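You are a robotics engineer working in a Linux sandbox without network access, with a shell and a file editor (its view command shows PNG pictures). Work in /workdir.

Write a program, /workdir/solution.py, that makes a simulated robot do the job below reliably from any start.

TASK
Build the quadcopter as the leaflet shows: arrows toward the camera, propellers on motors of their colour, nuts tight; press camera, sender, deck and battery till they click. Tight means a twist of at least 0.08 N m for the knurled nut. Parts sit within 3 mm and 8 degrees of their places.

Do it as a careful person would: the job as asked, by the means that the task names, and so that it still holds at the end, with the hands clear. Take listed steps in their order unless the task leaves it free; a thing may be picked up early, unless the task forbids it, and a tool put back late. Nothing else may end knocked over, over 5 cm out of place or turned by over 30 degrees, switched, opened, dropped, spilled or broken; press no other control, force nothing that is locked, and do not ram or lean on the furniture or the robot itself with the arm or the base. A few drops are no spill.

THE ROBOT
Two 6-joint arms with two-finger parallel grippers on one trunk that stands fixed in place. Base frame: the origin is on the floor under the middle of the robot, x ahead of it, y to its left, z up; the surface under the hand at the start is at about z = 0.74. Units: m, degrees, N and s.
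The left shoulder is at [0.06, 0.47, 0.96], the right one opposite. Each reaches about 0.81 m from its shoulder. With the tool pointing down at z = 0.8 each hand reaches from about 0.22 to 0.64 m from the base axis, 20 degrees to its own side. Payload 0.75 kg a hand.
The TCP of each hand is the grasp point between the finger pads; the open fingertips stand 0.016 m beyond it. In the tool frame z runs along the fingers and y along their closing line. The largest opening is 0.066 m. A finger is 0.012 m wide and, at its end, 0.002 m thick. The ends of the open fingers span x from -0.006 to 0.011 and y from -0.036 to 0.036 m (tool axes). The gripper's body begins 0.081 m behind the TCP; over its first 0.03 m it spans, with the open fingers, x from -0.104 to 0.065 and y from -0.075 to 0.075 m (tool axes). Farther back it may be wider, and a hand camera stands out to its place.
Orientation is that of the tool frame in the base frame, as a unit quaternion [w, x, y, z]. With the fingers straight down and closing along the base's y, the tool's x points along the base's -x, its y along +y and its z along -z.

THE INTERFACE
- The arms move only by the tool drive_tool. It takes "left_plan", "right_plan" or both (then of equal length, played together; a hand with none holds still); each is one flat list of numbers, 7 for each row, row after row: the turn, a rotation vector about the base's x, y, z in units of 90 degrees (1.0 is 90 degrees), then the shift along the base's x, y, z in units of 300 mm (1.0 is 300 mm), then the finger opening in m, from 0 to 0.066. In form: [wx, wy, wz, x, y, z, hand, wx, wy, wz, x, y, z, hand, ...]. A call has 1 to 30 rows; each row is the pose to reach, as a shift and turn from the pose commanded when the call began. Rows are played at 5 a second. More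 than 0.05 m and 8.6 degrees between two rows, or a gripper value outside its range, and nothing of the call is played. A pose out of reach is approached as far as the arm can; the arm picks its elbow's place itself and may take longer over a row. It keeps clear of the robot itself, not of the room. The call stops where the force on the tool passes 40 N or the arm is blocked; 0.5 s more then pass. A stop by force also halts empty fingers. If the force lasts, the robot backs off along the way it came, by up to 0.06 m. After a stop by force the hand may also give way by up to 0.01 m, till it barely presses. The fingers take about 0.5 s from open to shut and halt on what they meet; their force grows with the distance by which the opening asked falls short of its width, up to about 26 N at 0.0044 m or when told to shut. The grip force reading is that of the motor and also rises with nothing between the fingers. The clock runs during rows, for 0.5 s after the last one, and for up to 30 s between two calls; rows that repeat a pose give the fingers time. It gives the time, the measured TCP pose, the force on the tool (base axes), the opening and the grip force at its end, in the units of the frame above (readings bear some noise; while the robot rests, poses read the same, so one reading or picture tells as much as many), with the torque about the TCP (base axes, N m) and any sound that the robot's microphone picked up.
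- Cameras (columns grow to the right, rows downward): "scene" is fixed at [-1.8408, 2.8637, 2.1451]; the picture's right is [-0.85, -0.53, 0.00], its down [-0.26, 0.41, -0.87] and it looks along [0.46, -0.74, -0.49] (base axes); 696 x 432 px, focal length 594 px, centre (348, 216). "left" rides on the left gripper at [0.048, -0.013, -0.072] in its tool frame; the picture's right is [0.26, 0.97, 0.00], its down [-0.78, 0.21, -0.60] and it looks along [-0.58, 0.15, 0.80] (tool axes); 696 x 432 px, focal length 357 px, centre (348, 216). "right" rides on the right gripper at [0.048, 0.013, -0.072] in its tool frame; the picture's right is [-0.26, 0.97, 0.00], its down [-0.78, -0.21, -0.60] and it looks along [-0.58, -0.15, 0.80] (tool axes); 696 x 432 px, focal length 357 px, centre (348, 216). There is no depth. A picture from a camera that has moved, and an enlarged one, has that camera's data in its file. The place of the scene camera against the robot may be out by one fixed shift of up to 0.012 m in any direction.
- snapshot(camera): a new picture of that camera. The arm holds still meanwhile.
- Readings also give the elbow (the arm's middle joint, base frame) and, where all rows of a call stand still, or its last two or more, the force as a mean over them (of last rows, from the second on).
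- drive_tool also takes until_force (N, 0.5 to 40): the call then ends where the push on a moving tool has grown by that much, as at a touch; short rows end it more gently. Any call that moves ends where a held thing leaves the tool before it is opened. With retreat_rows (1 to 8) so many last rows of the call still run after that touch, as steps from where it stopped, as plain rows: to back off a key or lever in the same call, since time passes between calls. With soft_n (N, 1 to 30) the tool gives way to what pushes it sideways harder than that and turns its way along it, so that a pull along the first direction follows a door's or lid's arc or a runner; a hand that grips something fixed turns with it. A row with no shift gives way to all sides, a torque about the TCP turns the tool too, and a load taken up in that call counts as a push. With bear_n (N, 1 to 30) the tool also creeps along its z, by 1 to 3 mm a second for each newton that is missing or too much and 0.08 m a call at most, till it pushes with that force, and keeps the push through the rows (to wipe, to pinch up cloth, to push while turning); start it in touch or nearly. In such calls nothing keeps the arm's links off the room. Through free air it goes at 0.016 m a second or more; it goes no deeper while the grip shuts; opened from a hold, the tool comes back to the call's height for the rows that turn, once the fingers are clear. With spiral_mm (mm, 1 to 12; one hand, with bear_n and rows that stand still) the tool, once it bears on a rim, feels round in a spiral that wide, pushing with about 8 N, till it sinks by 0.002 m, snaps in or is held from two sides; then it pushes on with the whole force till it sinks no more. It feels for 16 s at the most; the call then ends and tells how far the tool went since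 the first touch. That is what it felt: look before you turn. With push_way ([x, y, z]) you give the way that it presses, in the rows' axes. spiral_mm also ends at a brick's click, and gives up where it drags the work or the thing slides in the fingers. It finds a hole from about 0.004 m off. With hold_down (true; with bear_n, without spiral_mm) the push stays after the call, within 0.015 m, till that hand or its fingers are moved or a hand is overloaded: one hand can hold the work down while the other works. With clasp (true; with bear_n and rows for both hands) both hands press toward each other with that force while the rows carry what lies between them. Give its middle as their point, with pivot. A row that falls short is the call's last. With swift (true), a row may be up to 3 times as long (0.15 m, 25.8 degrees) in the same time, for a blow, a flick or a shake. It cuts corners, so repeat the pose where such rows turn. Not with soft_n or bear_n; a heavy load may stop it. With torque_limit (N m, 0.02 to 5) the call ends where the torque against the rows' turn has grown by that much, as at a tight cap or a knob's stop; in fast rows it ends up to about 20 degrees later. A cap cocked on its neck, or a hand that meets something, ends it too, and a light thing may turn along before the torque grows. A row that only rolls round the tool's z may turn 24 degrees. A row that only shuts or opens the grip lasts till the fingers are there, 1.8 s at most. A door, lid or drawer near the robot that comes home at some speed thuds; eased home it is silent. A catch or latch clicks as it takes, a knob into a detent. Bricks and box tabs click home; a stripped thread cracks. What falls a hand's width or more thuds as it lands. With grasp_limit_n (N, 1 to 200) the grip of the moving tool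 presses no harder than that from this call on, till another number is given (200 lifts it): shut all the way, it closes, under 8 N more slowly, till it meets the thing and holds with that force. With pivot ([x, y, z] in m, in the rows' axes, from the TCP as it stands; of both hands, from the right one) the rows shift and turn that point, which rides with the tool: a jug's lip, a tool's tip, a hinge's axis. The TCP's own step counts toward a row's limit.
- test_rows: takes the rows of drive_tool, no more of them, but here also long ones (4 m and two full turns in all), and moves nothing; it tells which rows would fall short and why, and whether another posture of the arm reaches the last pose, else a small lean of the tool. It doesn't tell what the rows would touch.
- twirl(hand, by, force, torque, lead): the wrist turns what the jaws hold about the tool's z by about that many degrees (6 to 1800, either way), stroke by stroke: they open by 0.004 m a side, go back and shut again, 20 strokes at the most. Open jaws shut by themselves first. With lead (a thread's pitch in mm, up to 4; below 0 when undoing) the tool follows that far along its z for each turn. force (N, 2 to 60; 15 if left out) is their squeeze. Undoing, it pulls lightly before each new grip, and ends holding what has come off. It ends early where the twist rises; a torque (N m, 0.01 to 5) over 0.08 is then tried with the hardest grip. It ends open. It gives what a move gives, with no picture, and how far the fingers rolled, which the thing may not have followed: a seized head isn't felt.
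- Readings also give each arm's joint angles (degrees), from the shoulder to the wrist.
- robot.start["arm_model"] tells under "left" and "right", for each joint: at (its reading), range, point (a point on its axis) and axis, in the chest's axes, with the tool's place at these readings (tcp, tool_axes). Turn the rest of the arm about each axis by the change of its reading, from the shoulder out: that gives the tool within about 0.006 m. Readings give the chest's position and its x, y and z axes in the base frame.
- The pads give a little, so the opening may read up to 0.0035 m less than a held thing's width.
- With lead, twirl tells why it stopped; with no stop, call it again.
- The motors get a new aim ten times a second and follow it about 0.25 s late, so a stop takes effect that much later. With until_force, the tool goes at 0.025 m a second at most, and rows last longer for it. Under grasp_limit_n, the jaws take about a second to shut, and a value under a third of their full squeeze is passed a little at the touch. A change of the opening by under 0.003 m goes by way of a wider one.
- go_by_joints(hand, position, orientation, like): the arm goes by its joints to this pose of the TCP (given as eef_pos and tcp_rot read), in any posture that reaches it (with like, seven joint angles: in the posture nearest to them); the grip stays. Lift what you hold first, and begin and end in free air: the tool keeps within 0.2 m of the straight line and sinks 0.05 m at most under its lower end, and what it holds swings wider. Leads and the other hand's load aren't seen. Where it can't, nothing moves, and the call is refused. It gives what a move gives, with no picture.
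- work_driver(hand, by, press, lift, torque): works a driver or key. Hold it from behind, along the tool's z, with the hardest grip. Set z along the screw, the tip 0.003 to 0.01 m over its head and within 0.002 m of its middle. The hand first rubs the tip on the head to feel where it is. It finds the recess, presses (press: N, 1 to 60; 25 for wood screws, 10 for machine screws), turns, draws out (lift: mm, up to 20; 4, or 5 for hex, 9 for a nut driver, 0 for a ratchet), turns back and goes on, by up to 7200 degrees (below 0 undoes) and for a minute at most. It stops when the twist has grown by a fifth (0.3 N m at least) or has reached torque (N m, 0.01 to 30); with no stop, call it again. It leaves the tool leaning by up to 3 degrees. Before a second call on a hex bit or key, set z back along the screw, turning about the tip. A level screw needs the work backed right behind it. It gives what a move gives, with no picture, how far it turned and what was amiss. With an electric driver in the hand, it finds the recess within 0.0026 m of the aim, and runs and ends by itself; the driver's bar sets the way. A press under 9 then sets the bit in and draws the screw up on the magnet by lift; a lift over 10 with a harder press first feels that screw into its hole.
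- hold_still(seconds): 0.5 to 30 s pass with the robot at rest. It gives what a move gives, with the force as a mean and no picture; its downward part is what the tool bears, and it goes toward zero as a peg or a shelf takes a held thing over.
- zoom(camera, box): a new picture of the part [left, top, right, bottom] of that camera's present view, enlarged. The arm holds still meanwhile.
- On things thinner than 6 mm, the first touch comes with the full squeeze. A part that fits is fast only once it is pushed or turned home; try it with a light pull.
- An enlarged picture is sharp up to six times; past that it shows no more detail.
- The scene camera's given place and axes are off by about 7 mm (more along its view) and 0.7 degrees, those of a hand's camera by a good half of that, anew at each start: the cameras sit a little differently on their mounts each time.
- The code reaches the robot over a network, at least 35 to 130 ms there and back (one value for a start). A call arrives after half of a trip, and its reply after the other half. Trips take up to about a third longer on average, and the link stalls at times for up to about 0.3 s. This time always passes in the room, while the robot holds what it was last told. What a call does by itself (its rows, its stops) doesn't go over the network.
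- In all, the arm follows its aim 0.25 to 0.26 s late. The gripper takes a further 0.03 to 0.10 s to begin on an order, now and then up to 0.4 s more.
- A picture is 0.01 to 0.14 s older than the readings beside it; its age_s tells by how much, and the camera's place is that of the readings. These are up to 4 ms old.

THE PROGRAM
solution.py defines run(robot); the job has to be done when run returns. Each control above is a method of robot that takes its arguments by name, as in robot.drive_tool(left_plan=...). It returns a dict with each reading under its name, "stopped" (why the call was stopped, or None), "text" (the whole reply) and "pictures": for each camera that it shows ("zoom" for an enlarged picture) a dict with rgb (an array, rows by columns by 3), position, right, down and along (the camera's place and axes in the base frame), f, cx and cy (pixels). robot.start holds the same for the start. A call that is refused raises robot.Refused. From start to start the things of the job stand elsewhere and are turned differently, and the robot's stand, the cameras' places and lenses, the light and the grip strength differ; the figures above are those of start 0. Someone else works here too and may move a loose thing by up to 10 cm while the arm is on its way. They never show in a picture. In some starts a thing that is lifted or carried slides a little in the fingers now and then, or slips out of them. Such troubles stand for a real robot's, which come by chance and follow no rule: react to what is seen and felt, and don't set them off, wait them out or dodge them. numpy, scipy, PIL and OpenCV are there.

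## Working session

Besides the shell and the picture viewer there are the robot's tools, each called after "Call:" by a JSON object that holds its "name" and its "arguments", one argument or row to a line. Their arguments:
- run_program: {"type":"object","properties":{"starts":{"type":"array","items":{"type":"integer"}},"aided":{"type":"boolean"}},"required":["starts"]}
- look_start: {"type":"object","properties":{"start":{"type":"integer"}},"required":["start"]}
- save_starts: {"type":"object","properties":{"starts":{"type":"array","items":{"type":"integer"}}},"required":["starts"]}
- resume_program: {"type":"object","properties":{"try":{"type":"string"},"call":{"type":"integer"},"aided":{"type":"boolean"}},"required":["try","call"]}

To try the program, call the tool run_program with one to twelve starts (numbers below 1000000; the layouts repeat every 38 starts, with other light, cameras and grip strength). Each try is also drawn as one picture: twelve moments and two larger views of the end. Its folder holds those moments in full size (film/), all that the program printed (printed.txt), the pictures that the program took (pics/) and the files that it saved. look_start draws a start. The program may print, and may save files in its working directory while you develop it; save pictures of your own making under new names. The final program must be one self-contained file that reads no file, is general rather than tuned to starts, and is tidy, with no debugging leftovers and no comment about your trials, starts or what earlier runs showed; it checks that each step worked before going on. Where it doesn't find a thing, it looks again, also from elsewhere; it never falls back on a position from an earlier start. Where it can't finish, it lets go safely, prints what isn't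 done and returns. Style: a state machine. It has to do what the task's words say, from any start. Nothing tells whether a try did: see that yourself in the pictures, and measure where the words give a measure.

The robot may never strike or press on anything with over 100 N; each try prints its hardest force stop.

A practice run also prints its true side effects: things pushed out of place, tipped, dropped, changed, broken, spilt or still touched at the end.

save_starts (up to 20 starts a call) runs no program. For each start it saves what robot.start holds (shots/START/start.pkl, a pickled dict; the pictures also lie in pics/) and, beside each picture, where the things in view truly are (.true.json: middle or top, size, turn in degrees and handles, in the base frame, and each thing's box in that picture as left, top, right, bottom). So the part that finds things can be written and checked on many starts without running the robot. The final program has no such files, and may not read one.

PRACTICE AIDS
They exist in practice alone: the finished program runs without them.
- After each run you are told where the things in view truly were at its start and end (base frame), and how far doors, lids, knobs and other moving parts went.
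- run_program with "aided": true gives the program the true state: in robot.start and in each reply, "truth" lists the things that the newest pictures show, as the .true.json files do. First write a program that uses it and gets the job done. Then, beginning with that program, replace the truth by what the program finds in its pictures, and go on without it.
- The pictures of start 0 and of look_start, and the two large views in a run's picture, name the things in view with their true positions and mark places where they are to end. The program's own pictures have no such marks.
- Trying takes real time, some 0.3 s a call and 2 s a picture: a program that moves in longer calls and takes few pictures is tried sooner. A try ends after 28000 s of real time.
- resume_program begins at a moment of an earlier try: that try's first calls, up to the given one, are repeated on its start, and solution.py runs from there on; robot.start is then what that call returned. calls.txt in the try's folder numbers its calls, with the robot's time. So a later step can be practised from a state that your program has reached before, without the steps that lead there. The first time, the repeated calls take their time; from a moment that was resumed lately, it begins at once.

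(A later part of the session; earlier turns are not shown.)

```bash
cd /workdir/dev; cat ed.py; cat dbg.py; cat harness.py; cat t_re.py; cat t_re2.py; cat t_plan.py; cat rp.py
```

```text
def sub(f,a,b,n=1):
    import glob
    p=glob.glob(f'/workdir/src/{f}*.py')[0]; s=open(p).read(); assert s.count(a)==n,(f,a[:50],s.count(a)); open(p,'w').write(s.replace(a,b))
def fn(f,name,new):
    """replace a def (method or function) by new text"""
    import glob,re
    p=glob.glob(f'/workdir/src/{f}*.py')[0]; L=open(p).read().split('\n'); I=[i for i,l in enumerate(L) if re.match(rf'\s*(def|class) {name}\b',l)]; assert len(I)==1,(name,I)
    i=I[0]; ind=len(L[i])-len(L[i].lstrip()); j=i+1
    while j<len(L) and (not L[j].strip() or len(L[j])-len(L[j].lstrip())>ind): j+=1
    while not L[j-1].strip(): j-=1
    open(p,'w').write('\n'.join(L[:i]+(new.strip('\n').split('\n') if new else [])+L[j+(not new)*(1+(ind==0)):]))
import sys,time,pickle,traceback
sys.path.insert(0,'/workdir/dev')
from rec import Rec
np.set_printoptions(precision=1,suppress=True,linewidth=170)
def run(robot):
    robot=Rec(robot); real=sys.stdout; sys.stdout=open('out.txt','w',buffering=1); t0=time.time(); fits=open('fits.pkl','wb'); job=Job(robot); cur=[None]; G=globals()
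    def wrap(name):
        f=getattr(Job,name)
        def g(s):
            robot.tag=name; m=s.move
            if name=='approach' or name=='carry' and cur[0]=='choose':
                print(f"MOVE {m.thing.kind.name} {m.hand.hand} cost {m.cost:.1f} tilt",*[round(180-tilt_of(T@m.grasp.T)) for T in(m.start,m.goal)],'gaps',m.start_gap,m.goal_gap,'from',m.start[:3,3],'to',m.goal[:3,3],'seat' if m.step else 'drag' if m.dragged else 'spot')
            if name=='choose': pickle.dump(dict(n=robot._n,ground=s.room.ground[::4,::4],bare=s.room.bare[::4,::4],F=s.room.frame.T,trays=[t.T for t in s.room.trays],parts=[(t.kind.name,t.T,t.seat) for t in s.room.parts],done=[x.done for x in s.steps],arms={h.hand:(h.offsets,h.mount,h.gain) for h in s.hands}),open(f'state{robot._n:04d}.pkl','wb'))
            print(f'#{robot._n} {name} {time.time()-t0:.0f}s'); cur[0]=name
            r=f(s)
            if name=='screw': print('   NOTE twist',getattr(s,'tw',0),s.hand.sounds)
            if name in('insert','press'): print('   sounds',s.hand.sounds,'F',s.hand.force,'tq',s.hand.torque.round(2).tolist())
            if name=='calibrate': print('   offsets',*[h.offsets for h in s.hands],np.array(s.calibration.trusts),'missing',[k.name for k in KIT if s.room.missing(k)])
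            return r
        setattr(Job,name,g)
    for st in State:
        if st.name!='DONE': wrap(st.name.lower())
    look=Arm.look
    def look2(s):
        v=look(s); v.n=robot._n-1; v.width=s.width; pickle.dump(dict(view=v.n,hand=s.hand,tool=v.tool,q=s.q,mount=s.mount,gain=s.gain,width=s.width,f=v.f,tag=cur[0]),fits); return v
    Arm.look=look2
    loc=G['locate']; names={k.shape:k.name for k in [*KIT,*FRAMES]}
    def locate2(shape,guesses,views,cov,reach,others=(),**kw):
        f=loc(shape,guesses,views,cov,reach,others,**kw); nm=names.get(shape)
        pickle.dump(dict(fit=nm,views=[v.n for v in views],T=f.T,guess=guesses[0],cov=cov,reach=reach,q=f.quality,support=f.support,others=[(names.get(a),T) for a,T in others if a in names],tag=cur[0]),fits); fits.flush()
        print(f'     {views[0].n} {nm} q{f.quality:.2f} s{f.support:.0f}',difference(f.T,guesses[0])); return f
    G['locate']=locate2
    mf=Job.misfit
    def misfit2(s,*a):
        m=mf(s,*a); print('   MISFIT',s.hand.load.kind.name,m,'F',s.hand.force,s.hand.sounds); pickle.dump(dict(misfit=m,kind=s.hand.load.kind.name,n=robot._n-1,tool=s.hand.tool,hand=s.hand.hand,tag=cur[0],hold=s.hand.hold),fits); return m
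    Job.misfit=misfit2
    tw=Arm.twist
    def tw2(s): t=tw(s); job.tw=round(t,2); print('     twist',job.tw); return t
    Arm.twist=tw2
    if 'PATCH' in G: PATCH(job,robot)
    try: job.run()
    except Exception: traceback.print_exc(file=sys.stdout); print('CRASH',file=real)
    print('left',sum(not s.done for s in job.steps),f'{time.time()-t0:.0f}s cpu {time.process_time():.0f}',file=real)
# MODES={start:('flip',[names])|('drop',n)|('bias',mm)}
import os
def PATCH(job,robot):
    start=int(os.getcwd().split('start')[-1]); mode,arg=MODES.get(start,(None,None)); rng=np.random.default_rng(start); room,P=job.room,job.planner; K={k.name:k for k in KIT}
    def states(st):
        while st not in(State.CHOOSE,State.FINISH):
            try: st=getattr(job,st.name.lower())()
            except (Trouble,robot.Refused) as t: print(f'{st.name}: {t}'); st=State.RECOVER if st is not State.RECOVER else State.CHOOSE
            if st is State.SURVEY and room.trays: break
    def do(m): job.move=m; job.views=[]; job.take_over(); states(State.CARRY if job.hand.load else State.APPROACH)
    def find(part,fallback=None):
        if fallback is not None: part.T=fallback
        job.lose(part); before=list(room.parts); n=robot._n
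        pickle.dump(dict(n=n,kind=part.kind.name,T=part.T,ground=room.ground[::4,::4],bare=room.bare[::4,::4],F=room.frame.T,trays=[t.T for t in room.trays],parts=[(t.kind.name,t.T,t.seat) for t in room.parts]),open(f'lost{n:04d}.pkl','wb'))
        states(State.SEARCH); job.lost=None
        new=[p for p in room.parts if p not in before and p.kind is part.kind]
        print('FOUND',part.kind.name,[(p.middle.round().tolist(),p.T[2,:3].round(1).tolist()) for p in new],'expected',None if fallback is None else fallback[2,:3].round(1).tolist())
        if fallback is not None and (not new or part.kind.rest(new[0].T) is not part.kind.rest(fallback) or norm(new[0].middle-part.middle)>40):
            room.parts[:]=before+[part]; return part
        return new[0] if new else None
    def flip():
        states(State.START)
        seq={'nut':[rx(90),rx(180)],'camera':[rx(-90),[ry(90),ry(180)][start%2]],'battery':[rx(90),[ry(90),ry(180)][start%2]],'deck':[rx(101)],'power board':[rx(101)],'flight board':[rx(101)],'standoff':[rx(90)],'sender':[ry(90)]}
        for name in arg:
            kind=K[name]; part=min(room.loose(kind),key=lambda p:p.T[0,3]); ends=kind.ends
            for target in seq[name]:
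                for _ in range(4):
                    kind.ends=[target]+([target@rz(a) for a in(90,180,270)] if 'board' in name else []); h=room.heights([part]); goals=P.spots(part,h,kind.ends)
                    m=P.transfer(part,goals,h,grasps=kind.turnovers(kind.rest(part.T))); kind.ends=ends
                    if not m: print('NO TUMBLE',name); break
                    job.lost=None; do(m); arrived=norm(part.T-m.goal)<12
                    if not arrived and job.lost: part=find(part) or part
                    if arrived and m.index<len(goals):
                        T=part.T
                        if -0.5<m.goal[2,2]<-0.1:
                            T=m.goal; c=apply(T,kind.shape.corners); foot=c[c[:,2].argmin()]; T=pose(foot,swing(T[:3,2],-UP))@pose(-foot)@T; T=raised(T,foot[2]-apply(T,kind.shape.corners)[:,2].min())
                        part=find(part,T); break
            print('RIGHTING',name)
            for _ in range(6):
                if kind.rest(part.T)[2,2]>0.9: break
                h=room.heights([part]); m=P.righting(part) or P.transfer(part,P.spots(part,h,[np.eye(3)]),h)
                if not m: print('NO RIGHTING',name); break
                job.lost=None; do(m)
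                if job.lost: part=find(part)
                if not part: break
            print('END',name,part and part.T[2,:3].round(1).tolist())
        job.finish()
    def drop():
        states(State.START); kinds=[NUT,NUT,NUT,CAMERA,FLIGHT_BOARD,POWER_BOARD,DECK,BATTERY,SPACER,PROPELLERS[BLUE],PROPELLERS[GREEN],SENDER,STANDOFF,STANDOFF]; used=[]
        def carry():
            hand=job.hand; print(f'#{robot._n} carry 0s'); robot.tag='carry'; play=Arm.play
            def play2(s,aims,openings=None,**kw):
                k=int(rng.integers(1,len(aims))); return play(s,aims[:k+3],[0]*k+[OPEN]*3,**kw)
            goal=hand.above(job.over_goal(0),24); Arm.play=play2
            try: hand.travel(goal)
            except Trouble: pass
            Arm.play=play; hand.load=None; hand.stopped=''; return State.CHOOSE
        job.carry=carry
        for i in rng.permutation(len(kinds))[:arg]:
            kind=kinds[i]; steps=[s for s in job.steps if s.kind is kind]; parts=[p for p in room.loose(kind) if p not in used]
            if not parts: continue
            part=parts[0]; m=P.transfer(part,np.array([room.frame.T@s.seat for s in steps]),room.heights([part])) or P.clearing(part)
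            if m: do(m); used.append(find(part))
        job.finish()
    if mode=='bias':
        mf=Job.misfit; bias={}
        def misfit(s,*a):
            m=mf(s,*a); return m+bias.setdefault(s.move.step,np.r_[0,0,0,arg*rz(rng.uniform(0,360))[:,0]])
        Job.misfit=misfit
    elif mode: job.run=dict(flip=flip,drop=drop)[mode]
"""re-run logged single-view wide fits with the present code"""
from rp import *
import time
Q={}
for d in sys.argv[1:]:
    r=Run(d); F=r.kinds['frame']; FD=Shape(F.shape.solids+deck_solids(39))
    for f in r.fits:
        if len(f['views'])>1 or f['reach']<5 or f['tag'] in('survey','calibrate'): continue
        K=r.kinds[f['fit']]; v=r.view(f['views'][0]); S=K.shape; oth=f['others']; T=f['guess']; reach=f['reach']
        if K is F and any(a=='deck' and norm((P-T@pose([0,0,39]))[:3,3])<4 for a,P in oth): S=FD; oth=[o for o in oth if o[0]!='deck']
        if K is F and f['q']>0.5 and S is not FD: continue
        oth=[(r.kinds[a].shape,P) for a,P in oth]
        count=0 if reach<=6 or not K.period else 3 if K is F else 1
        turns=sorted(np.linspace(-1,1,2*count+1)*reach/2.5*(count>0),key=abs); t0=time.time()
        g=locate(S,[nudged(T,[0,0,a,0,0,0]) for a in turns],[v],f['cov'],reach,oth); t1=time.time()
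        Q.setdefault(f['fit']+'+deck'*(S is FD)+'/ly'*int(abs(T[2,2])<0.8),[]).append((f['q'],g.quality,g.support,agreement(S,[g.T],[v])[0],norm((g.T-f['T'])[:3,3]),t1-t0,d[1:].replace('_start',':')+f":{v.n}",f['tag']))
pickle.dump(Q,open(f'/tmp/re_{sys.argv[1]}.pkl','wb'))
import pickle,glob,numpy as np
Q={}
for f in glob.glob('/tmp/re_*'):
    for k,v in pickle.load(open(f,'rb')).items(): Q.setdefault(k,[]).extend(v)
pc=lambda a:'/'.join(f'{100*x:.0f}' for x in np.percentile(a,[0,10,50]))
for k,v in sorted(Q.items()):
    a=np.array([x[:6] for x in v]); g=a[a[:,1]>0.25]
    if len(g): print(f'{k:16}{len(a):4} old',pc(g[:,0]),'new',pc(g[:,1]),'agree',pc(g[:,3]),f'sup {g[:,2].min():.0f} t {a[:,5].mean():.2f}')
    b=[f'{x[6]} {x[7][:4]} {x[0]:.2f}>{x[1]:.2f}/{x[2]:.0f} a{x[3]:.2f} d{x[4]:.0f}' for x in v if x[1]>0.25 and (x[3]<0.7 or x[4]>2.5 or x[1]<(0.5 if 'nut' in k else 0.35))]
    if b: print('     ',' | '.join(b[:22]))
from lay import *
K={k.name:k for k in KIT}
class FA(Arm):
    def __init__(s,h): s.hand=h; s.offsets=np.zeros(6); s.load=None
def mkroom(n):
    d=pickle.load(open(f'../cache/room{n}.pkl','rb')); room=Room(); room.ground,room.bare=d['ground'],d['bare']; room.frame=Thing(FRAMES[0].shape,d['F'],FRAMES[0])
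    room.trays=[Thing(s,T) for s,T in zip((RIM,RIM,ELECTRONICS_RESTS),d['trays'])]; room.parts=[]
    for k,T in d['parts']:
        th=Thing(K[k].shape,T,K[k]); th.T=raised(T,max(0,room.floor(th.middle)-apply(T,th.shape.corners)[:,2].min())); room.parts.append(th)
    return room
if __name__=='__main__':
  for n in map(int,sys.argv[1:]):
    room=mkroom(n); P=Planner(room,[FA(h) for h in HANDS]); steps=leaflet(FRAMES[0]); out=[]; t0=time.time(); F=room.frame.T
    for it in range(45):
        todo=[s for s in steps if not s.done]
        if not todo: break
        m=P.plan(todo)
        if not m: out.append('FAIL '+todo[0].kind.name); break
        a,b=(round(180-tilt_of(T@m.grasp.T)) for T in(m.start,m.goal)); nm=m.thing.kind.name[:2]+'~'*m.dragged
        tag=f"{nm}{m.hand.hand[0].upper()}{a}{'/'+str(b) if abs(a-b)>3 else ''}{'!'*(int(m.start_gap<13)+int(m.start_gap<8))}{'?'*(int(m.goal_gap<13)+int(m.goal_gap<8))}"
        room.put(m.thing,m.goal)
        if m.step: m.step.part=m.thing; m.step.done=True; m.thing.seat=m.step.seat; out.append(tag if max(a,b)>15 or '!' in tag or '?' in tag else '.')
        else: out.append(f"[{tag}>{m.goal[0,3]:.0f},{m.goal[1,3]:.0f}]")
    print(n,f"({F[0,3]:.0f},{F[1,3]:.0f})",' '.join(out).replace('. ','.'),f'{time.time()-t0:.0f}s',flush=True)
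"""replay helpers. CLI: rp.py run cols size n[:name]... -> /tmp/m.png (name: crop round that fit; '-' no overlay)"""
from dv import *
KINDS={k.name:k for k in [*KIT,FRAMES[0]]}
class Run:
    def __init__(s,d):
        s.d=d if d[0]=='/' else '/workdir/runs/'+d; s.V={}; s.fits=[]; s.mis=[]
        with open(s.d+'/fits.pkl','rb') as f:
            while True:
                try: e=pickle.load(f)
                except Exception: break
                if 'view' in e: s.V[e['view']]=e
                elif 'fit' in e: s.fits.append(e)
                else: s.mis.append(e)
        s._log=None; s.kinds=dict(KINDS)
        f=[f for f in s.fits if f['fit']=='frame' and f['q']>0.3]
        if f: f=f[0]; s.kinds['frame']=max(FRAMES,key=lambda k:refine(k.shape,f['T'],[s.view(f['views'][0])],f['T'],f['cov'],rounds=((3,1,1),)).quality)
    @property
    def log(s):
        s._log=s._log or load(s.d); return s._log
    def view(s,n):
        e=s.V[n]; rgb=cv2.imread(glob.glob(f'{s.d}/img/{n:04d}_*.jpg')[0])[...,::-1].copy()
        v=View(dict(rgb=rgb,f=e['f'],cx=348,cy=216),e['gain'],e['mount'],e['tool'],Shape(finger_solids(e['width'],0.8))); v.n=n; v.hand=e['hand']; v.q=e['q']; v.width=e['width']; return v
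    def others(s,f): return [(s.kinds[a].shape,T) for a,T in f['others']]
    def at(s,n,name=None): return [f for f in s.fits if f['views'][0]==n and (not name or name in f['fit'])]
    def state(s,n): return pickle.load(open(max(f for f in glob.glob(s.d+'/state*.pkl') if int(f[-8:-4])<=n),'rb'))
    def show(s,n,name=None,size=400,overlay=True):
        v=s.view(n); fs=list({f['fit']:f for f in s.at(n,name)}.values()); k=3 if name else 2
        im=cv2.resize(v.rgb[...,::-1],None,fx=k,fy=k,interpolation=cv2.INTER_CUBIC); allp=[]
        for f in fs:
            sh=s.kinds[f['fit']].shape; o=Outline(sh,f['T'],v,s.others(f),most=2000); allp.append(v.project(apply(f['T'],sh.corners))[0]*k)
            if len(o.points)<2 or not overlay: continue
            o.measure(f['T'],3); m,w,_=o.residuals(f['T'],0.8); P=(o.place(f['T'])[0]+0.5)*k-0.5
            for p,ww in zip(P,w/o.weight): cv2.circle(im,(int(p[0]*16),int(p[1]*16)),12 if name else 22,(255,255,0) if ww>0.3 else (255,0,255),-1,cv2.LINE_AA,4)
        if name:
            P=np.concatenate(allp); c=(P.min(0)+P.max(0))/2; z=max(P.max(0)-P.min(0))*1.3+60
            im=cv2.warpAffine(im,np.array([[size/z,0,size/2-c[0]*size/z],[0,size/z,size/2-c[1]*size/z]]),(size,size),flags=cv2.INTER_AREA)
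        else: im=cv2.resize(im,(size,size*432//696),interpolation=cv2.INTER_AREA)
        return label(im,f"{n} {s.V[n]['tag']} "+' '.join(f"{f['fit'][:5]} {f['q']:.2f}/{f['support']:.0f}" for f in fs))
if __name__=='__main__':
    r=Run(sys.argv[1]); ims=[]
    for a in sys.argv[4:]:
        n,_,name=a.strip('-').partition(':'); ims.append(r.show(max(k for k in r.V if k<=int(n) and (not name or r.at(k,name))),name,int(sys.argv[3]),a[-1]!='-'))
    sheet(ims,int(sys.argv[2]))
```

```bash
cd /workdir/dev; python t_re2.py | cut -c1-700 | head -40; grep -h -A0 'twist' ../runs/023_start{2,6,7}/out.txt | tr '\n' ' ' | sed 's/ *twist//g; s/NOTE/\n/g' | head -14 | cut -c1-200
```

```text
battery           26 old 32/46/60 new 40/47/60 agree 88/92/95 sup 110 t 0.04
      23:4:930 appr 0.32>0.51/170 a0.93 d5
battery/ly        13 old 26/32/42 new 27/32/45 agree 37/53/71 sup 84 t 0.05
      22:0:291 appr 0.46>0.47/99 a0.55 d0 | 22:0:293 gras 0.35>0.39/103 a0.37 d2 | 22:0:297 gras 0.34>0.33/84 a0.53 d1 | 22:0:301 appr 0.46>0.46/97 a0.59 d1 | 22:0:348 insp 0.39>0.43/112 a0.73 d3 | 22:0:350 appr 0.26>0.27/97 a0.70 d1 | 22:0:369 insp 0.32>0.32/115 a0.70 d0
blue propeller    61 old 9/69/80 new 25/72/80 agree 85/95/97 sup 51 t 0.07
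      23:31:496 inse 0.14>0.25/51 a0.85 d3 | 23:31:502 inse 0.09>0.71/112 a0.96 d5 | 23:31:509 insp 0.32>0.67/175 a0.97 d7
camera            21 old 58/61/74 new 58/60/74 agree 86/89/95 sup 91 t 0.03
deck              22 old 51/54/63 new 52/54/62 agree 91/95/97 sup 372 t 0.07
flight board      30 old 15/43/52 new 25/43/56 agree 76/80/83 sup 101 t 0.08
      22:5:340 appr 0.15>0.25/113 a0.83 d3 | 22:5:366 appr 0.17>0.26/124 a0.78 d4
frame             15 old 40/41/47 new 38/41/47 agree 44/57/79 sup 71 t 0.09
      23:3:131 insp 0.47>0.47/249 a0.56 d0 | 23:4:134 alig 0.40>0.38/71 a0.44 d0 | 23:4:149 insp 0.47>0.47/263 a0.58 d0 | 23:4:161 alig 0.49>0.49/140 a0.69 d0
frame+deck       380 old 10/40/52 new 28/43/53 agree 26/54/80 sup 40 t 0.14
      23:14:872 alig 0.56>0.55/111 a0.61 d0 | 23:16:481 gras 0.32>0.60/148 a1.00 d3 | 23:16:483 set_ 0.56>0.57/140 a1.00 d6 | 23:16:584 alig 0.70>0.67/40 a0.73 d3 | 23:16:712 gras 0.42>0.60/147 a1.00 d4 | 23:16:714 set_ 0.26>0.30/75 a1.00 d2 | 23:16:972 alig 0.62>0.56/70 a0.40 d0 | 23:16:994 insp 0.54>0.46/126 a0.37 d0 | 23:16:1000 chec 0.57>0.54/209 a0.53 d0 | 23:16:1003 chec 0.58>0.56/217 a0.54 d0 | 23:16:997 chec 0.50>0.45/199 a0.54 d0 | 23:16:1005 chec 0.53>0.49/265 a0.65 d0 | 23:16:1000 chec 0.57>0.55/215 a0.53 d0 | 23:16:1003 chec 0.59>0.55/215 a0.54 d0 | 23:16:1003 chec 0.56>0.55/221 a0.54 d0 | 23:16:997 chec 0.48>0.46/209 a0.54 d0 | 23:16:1000 chec 0.56>0.55/215 a0.53 d0 | 23:16:997 
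green propeller   36 old 66/69/74 new 65/68/74 agree 92/96/99 sup 167 t 0.05
nut              130 old 18/33/75 new 26/33/75 agree 12/100/100 sup 7 t 0.02
      23:14:645 insp 0.33>0.29/30 a0.16 d2 | 23:14:648 appr 0.36>0.33/35 a0.12 d1 | 23:14:992 appr 0.32>0.32/49 a0.94 d1 | 23:14:1140 appr 0.29>0.30/31 a1.00 d1 | 23:31:807 appr 0.36>0.37/38 a1.00 d0 | 23:31:985 appr 0.26>0.27/19 a1.00 d0 | 23:31:987 appr 0.41>0.41/31 a1.00 d0 | 23:31:1006 insp 0.35>0.35/50 a1.00 d0 | 23:2:787 insp 0.24>0.26/28 a0.15 d6 | 23:3:819 appr 0.29>0.28/30 a1.00 d0 | 23:3:821 appr 0.35>0.36/53 a1.00 d1 | 23:3:823 appr 0.49>0.48/68 a1.00 d2 | 23:3:845 appr 0.33>0.33/35 a1.00 d0 | 23:3:847 appr 0.30>0.26/36 a1.00 d1 | 23:3:856 gras 0.29>0.26/37 a1.00 d0 | 23:3:861 appr 0.30>0.31/44 a1.00 d0 | 23:3:863 appr 0.34>0.35/37 a1.00 d0 | 23:3:865 appr 0.25>0.26/38 a1.00 d0 | 
nut/ly            38 old 25/36/58 new 25/44/57 agree 100/100/100 sup 22 t 0.02
      22:5:126 appr 0.50>0.50/51 a1.00 d0 | 23:2:973 appr 0.34>0.33/31 a1.00 d0 | 23:3:914 appr 0.49>0.50/62 a1.00 d0 | 22:0:186 insp 0.43>0.43/54 a1.00 d0 | 22:0:188 appr 0.25>0.25/24 a1.00 d0 | 22:0:237 insp 0.31>0.47/44 a1.00 d3 | 22:8:115 appr 0.34>0.35/33 a1.00 d0
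power board       20 old 46/48/55 new 32/32/55 agree 38/40/88 sup 97 t 0.07
      22:8:187 appr 0.52>0.32/118 a0.40 d0 | 22:8:216 appr 0.46>0.33/97 a0.40 d1 | 22:8:230 appr 0.52>0.32/108 a0.39 d0 | 22:8:247 appr 0.51>0.32/110 a0.38 d0 | 22:8:249 appr 0.54>0.40/282 a0.49 d0
sender            21 old 52/53/62 new 51/53/62 agree 85/87/92 sup 82 t 0.04
sender/ly         14 old 11/12/16 new 59/60/63 agree 87/89/95 sup 47 t 0.04
      22:8:339 appr 0.16>0.65/56 a0.88 d15 | 22:8:339 appr 0.11>0.65/49 a1.00 d36 | 22:8:350 appr 0.17>0.68/53 a1.00 d15 | 22:8:350 appr 0.16>0.69/47 a1.00 d15 | 22:8:361 appr 0.16>0.62/59 a0.87 d15 | 22:8:361 appr 0.12>0.63/51 a0.95 d16 | 22:8:372 appr 0.17>0.60/56 a0.96 d15 | 22:8:372 appr 0.13>0.59/56 a0.96 d34 | 22:8:383 appr 0.18>0.63/56 a0.93 d15 | 22:8:383 appr 0.12>0.63/48 a0.93 d16 | 22:8:394 appr 0.18>0.63/57 a0.90 d15 | 22:8:394 appr 0.14>0.63/54 a0.96 d15
spacer            14 old 66/67/82 new 66/67/82 agree 86/97/99 sup 221 t 0.04
standoff          64 old 37/46/61 new 36/46/60 agree 64/78/86 sup 41 t 0.02
      23:16:347 insp 0.51>0.52/55 a0.64 d0
standoff/ly        1 old 73/73/73 new 72/72/72 agree 98/98/98 sup 95 t 0.02
 -0.14 0.14 0.12 0.17    
 0.17  -- -0.14 0.05 0.1 0.16    
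 0.16  -- -0.1 0.02 0.12 -0.01 0.06 -- -0.14 0.11 0.18    
 0.18  -- -0.1 0.13 0.19    
 0.19  -- -0.13 0.14    
 0.14  -- -0.16 0.1 0.11 0.1 0.24    
 0.24  -- -0.13 0.1 0.09 0.13 0.13 -- -0.09 -0.01 0.01 0.13 0.12 -- -0.16 0.12 0.17    
 0.17  -- -0.05 0.1 0.1 0.07 0.15    
 0.15  -- -0.07 0.02 0.07 0.06 0.09 -- -0.08 0.14    
 0.14  -- -0.17 0.11 0.21    
 0.21  -- -0.12 0.09 0.07 0.02 0.03 -- 0.0 0.13 0.31    
 0.31  -- -0.14 0.12 0.13 0.12 0.16    
 0.16  
```

```bash
cd /workdir/dev; cat t_screw.py; python t_screw.py 023 | cut -c1-260 | head -24
```

```text
from rp import *
import sys
for d in sorted(glob.glob('/workdir/runs/'+sys.argv[1]+'_start*')):
    L=load(d); out=None; k=0; ws=[]
    for e in L:
        x=e['r']
        if e['tag']!='screw':
            if out: print(d[-2:],out)
            out=None; k=0; ws=[]; continue
        if 'right_width' not in x or e['name']!='drive_tool': continue
        h='right' if 'right_plan' in e['kw'] else 'left'; w=x[h+'_width']*1e3; tz=x[h+'_wrist_torque'][2]; q=x[h+'_joint angles'][-1]
        if 'torque_limit' in e['kw']:
            k+=1; ws.append(w)
            if x['stopped']: out=(out or '')+f"#{e['n']} k{k} wmin{min(ws[:-1] or [0]):.1f} q{q:.0f} w{w:.1f} t{tz:.2f} {x.get('heard') or ''}"
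        elif out and w<20: out+=f' |{q:.0f} {w:.1f} {tz:.2f}'
10 #677 k7 wmin14.7 q-9 w15.0 t-0.04  |-7 14.7 0.01 |-6 14.7 0.09 |-3 14.7 0.03 |-1 14.7 0.16
10 #761 k7 wmin14.7 q2 w14.7 t-0.05  |0 14.7 0.07 |-3 14.7 0.01 |-5 14.7 0.11 |-7 14.7 0.11 |-9 14.7 0.15#769 k8 wmin14.7 q158 w15.0 t-0.01  |157 15.0 0.11 |155 15.0 0.09 |152 15.0 0.06 |150 15.0 0.12 |148 15.0 0.11#780 k9 wmin14.7 q162 w14.7 t-0.12  |162 14.7
10 #842 k7 wmin14.7 q-18 w14.7 t-0.14  |-17 14.7 0.14 |-15 14.7 0.18
10 #896 k7 wmin14.7 q-7 w15.8 t-0.04  |-6 15.5 0.11 |-3 15.5 0.06 |-0 15.2 0.02 |2 15.0 0.02 |5 15.0 0.06#907 k8 wmin14.7 q-162 w15.0 t-0.12  |-162 14.7 0.12 |-159 14.7 0.18
14 #705 k7 wmin14.8 q-15 w14.8 t-0.13  |-15 14.8 0.06 |-12 14.8 0.10 |-10 14.8 0.10 |-8 14.8 0.13 |-5 14.8 0.11#716 k8 wmin14.8 q-138 w10.4 t-0.09 
14 #829 k7 wmin14.8 q-6 w14.8 t-0.10  |-7 14.8 0.09 |-10 14.8 0.07 |-11 14.8 0.15
14 #985 k7 wmin14.8 q2 w14.8 t-0.15  |3 14.8 0.13 |5 14.8 0.15
16 #696 k7 wmin14.8 q-5 w15.8 t-0.18  |-5 15.8 0.11 |-3 15.8 0.15
16 #786 k7 wmin14.6 q16 w15.0 t-0.07  |16 14.9 0.21
16 #849 k7 wmin14.8 q-14 w14.9 t-0.14  |-14 14.8 0.21
16 #914 k7 wmin14.8 q-7 w14.8 t-0.12  |-7 14.6 0.13 |-5 14.8 0.28
t2 #750 k7 wmin14.8 q1 w14.8 t-0.14  |1 14.8 0.14 |4 14.8 0.12 |6 14.8 0.17
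t2 #862 k7 wmin14.8 q2 w14.8 t-0.14  |1 14.8 0.05 |-1 14.8 0.10 |-3 14.8 0.16
t2 #954 k7 wmin14.8 q28 w13.9 t-0.10  |26 13.6 0.02 |24 13.0 0.12 |22 12.5 -0.01 |19 12.2 0.06 |17 11.9 0.09#965 k8 wmin13.9 q163 w15.1 t-0.14  |163 14.8 0.11 |160 14.8 0.18
t2 #1148 k7 wmin14.8 q-11 w14.8 t-0.10  |-10 14.8 0.13 |-8 14.8 0.19
29 #656 k7 wmin14.8 q-5 w14.8 t-0.13  |-4 14.8 0.10 |-2 14.8 0.12 |0 14.8 0.21
29 #715 k7 wmin14.8 q16 w15.0 t-0.13  |17 15.0 0.02 |19 15.0 0.18
29 #770 k7 wmin14.8 q15 w14.8 t-0.13  |14 14.8 0.12 |12 14.8 0.17
29 #829 k7 wmin14.8 q15 w14.8 t-0.12  |14 14.8 0.06 |12 14.8 0.18
t3 #630 k7 wmin14.7 q-4 w15.0 t-0.07  |-2 15.0 0.02 |0 15.0 0.08 |3 15.0 0.12 |5 15.0 0.17
t3 #715 k7 wmin14.7 q6 w14.7 t-0.11  |8 14.7 0.14
t3 #774 k7 wmin14.7 q-10 w14.7 t-0.16  |-10 14.7 0.19
t3 #1018 k7 wmin14.7 q-10 w14.7 t-0.12  |-10 14.7 0.15
31 #730 k7 wmin14.6 q-6 w13.4 t-0.18  |-6 13.4 0.01 |-3 13.0 0.05 |-1 12.6 0.08 |1 12.4 0.09 |4 12.0 0.14#741 k8 wmin13.4 q-145 w15.1 t0.02  |-144 15.1 0.06 |-141 15.1 0.10 |-139 15.1 0.08 |-136 15.1 0.08 |-134 15.0 0.14#752 k9 wmin13.4 q-147 w14.6 t-0.14  |-1
```

```bash
cd /workdir/runs; for s in 2 6 7 10; do awk '/ twist/&&!/NOTE/{t=t" "$2; next} t!=""&&/frame q/{print t" =>",$3,$5,$6,$7,$8,$9,$10,$11; t=""}' 023_start$s/out.txt; done | cut -c1-120 | head -30
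```

```text
 -0.14 0.14 0.12 0.17 => q0.23 [ 0. -0.1 -5.8 2. 2. 0.1]
 -0.14 0.05 0.1 0.16 => q0.48 [ 0. -0.3 -1.7 0.1 -0.6 -0.7]
 -0.1 0.02 0.12 -0.01 0.06 => q0.52 [-0.5 -0.2 -1.1 2.7 -1.4 -0.7] 
 -0.14 0.11 0.18 => q0.55 [-0.2 -0.4 -0.6 0.5 -2. -0.6] 
 -0.1 0.13 0.19 => q0.51 [ 0.1 -0.1 -0.4 -2.4 2.2 -0.3]
 -0.13 0.14 => q0.48 [-0.2 -0.1 0. 0.5 -0.6 0.4] 
 -0.16 0.1 0.11 0.1 0.24 => q0.28 [ 0.5 0.1 -0.5 1.4 -2.6 1.
 -0.13 0.1 0.09 0.13 0.13 => q0.57 [-0.1 0.3 -1.4 -0.5 -4. 0.9] 
 -0.09 -0.01 0.01 0.13 0.12 => q0.58 [-0.1 0.3 -0.2 0.3 0.7 0.6] 
 -0.16 0.12 0.17 => q0.47 [-0.3 0.3 -0.6 -0.2 2.8 0.9] 
 -0.05 0.1 0.1 0.07 0.15 => q0.67 [-0.1 0. -0.4 0.4 -1. 0.8] 
 -0.07 0.02 0.07 0.06 0.09 => q0.67 [-0. -0.4 -0.6 1.5 -0.9 -0.2] 
 -0.08 0.14 => q0.65 [ 0.1 -0.3 0.1 -0.1 0.9 0.9]
 -0.17 0.11 0.21 => q0.45 [-0.5 -0.4 0.3 -0.5 0.6 0.1] 
 -0.12 0.09 0.07 0.02 0.03 => q0.59 [-0. 0.1 -0.3 -0. 0. 0.3] 
 0.0 0.13 0.31 => q0.54 [-0.1 -0.2 -0.2 -0.4 -0.2 0.4] 
 -0.14 0.12 0.13 0.12 0.16 => q0.63 [ 0.3 -0.1 0.3 1. 0.5 0.2]
 -0.04 0.01 0.09 0.03 0.16 => q0.63 [ 0. -0. -0.6 -0.5 -1.2 0.6]
 -0.05 0.07 0.01 0.11 0.11 => q0.60 [ 0.1 0.2 -0.3 -0.5 0. -0.3]
 -0.01 0.11 0.09 0.06 0.12 => q0.64 [ 0.1 0.2 -0.6 -0.5 1.4 -0.2]
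 -0.12 0.13 0.18 => q0.58 [ 0.2 -0. -1.1 0. 1.5 0.3]
 -0.14 0.14 0.18 => q0.49 [ 0.4 -0.2 -0.1 -0.6 -1.3 -0.5]
 -0.04 0.11 0.06 0.02 0.02 => q0.55 [-0. 0.1 -0.3 0.1 -0.5 -0.1] 
 -0.12 0.12 0.18 => q0.59 [-0.1 -0. -0.1 0.5 -1.6 0. ]
```

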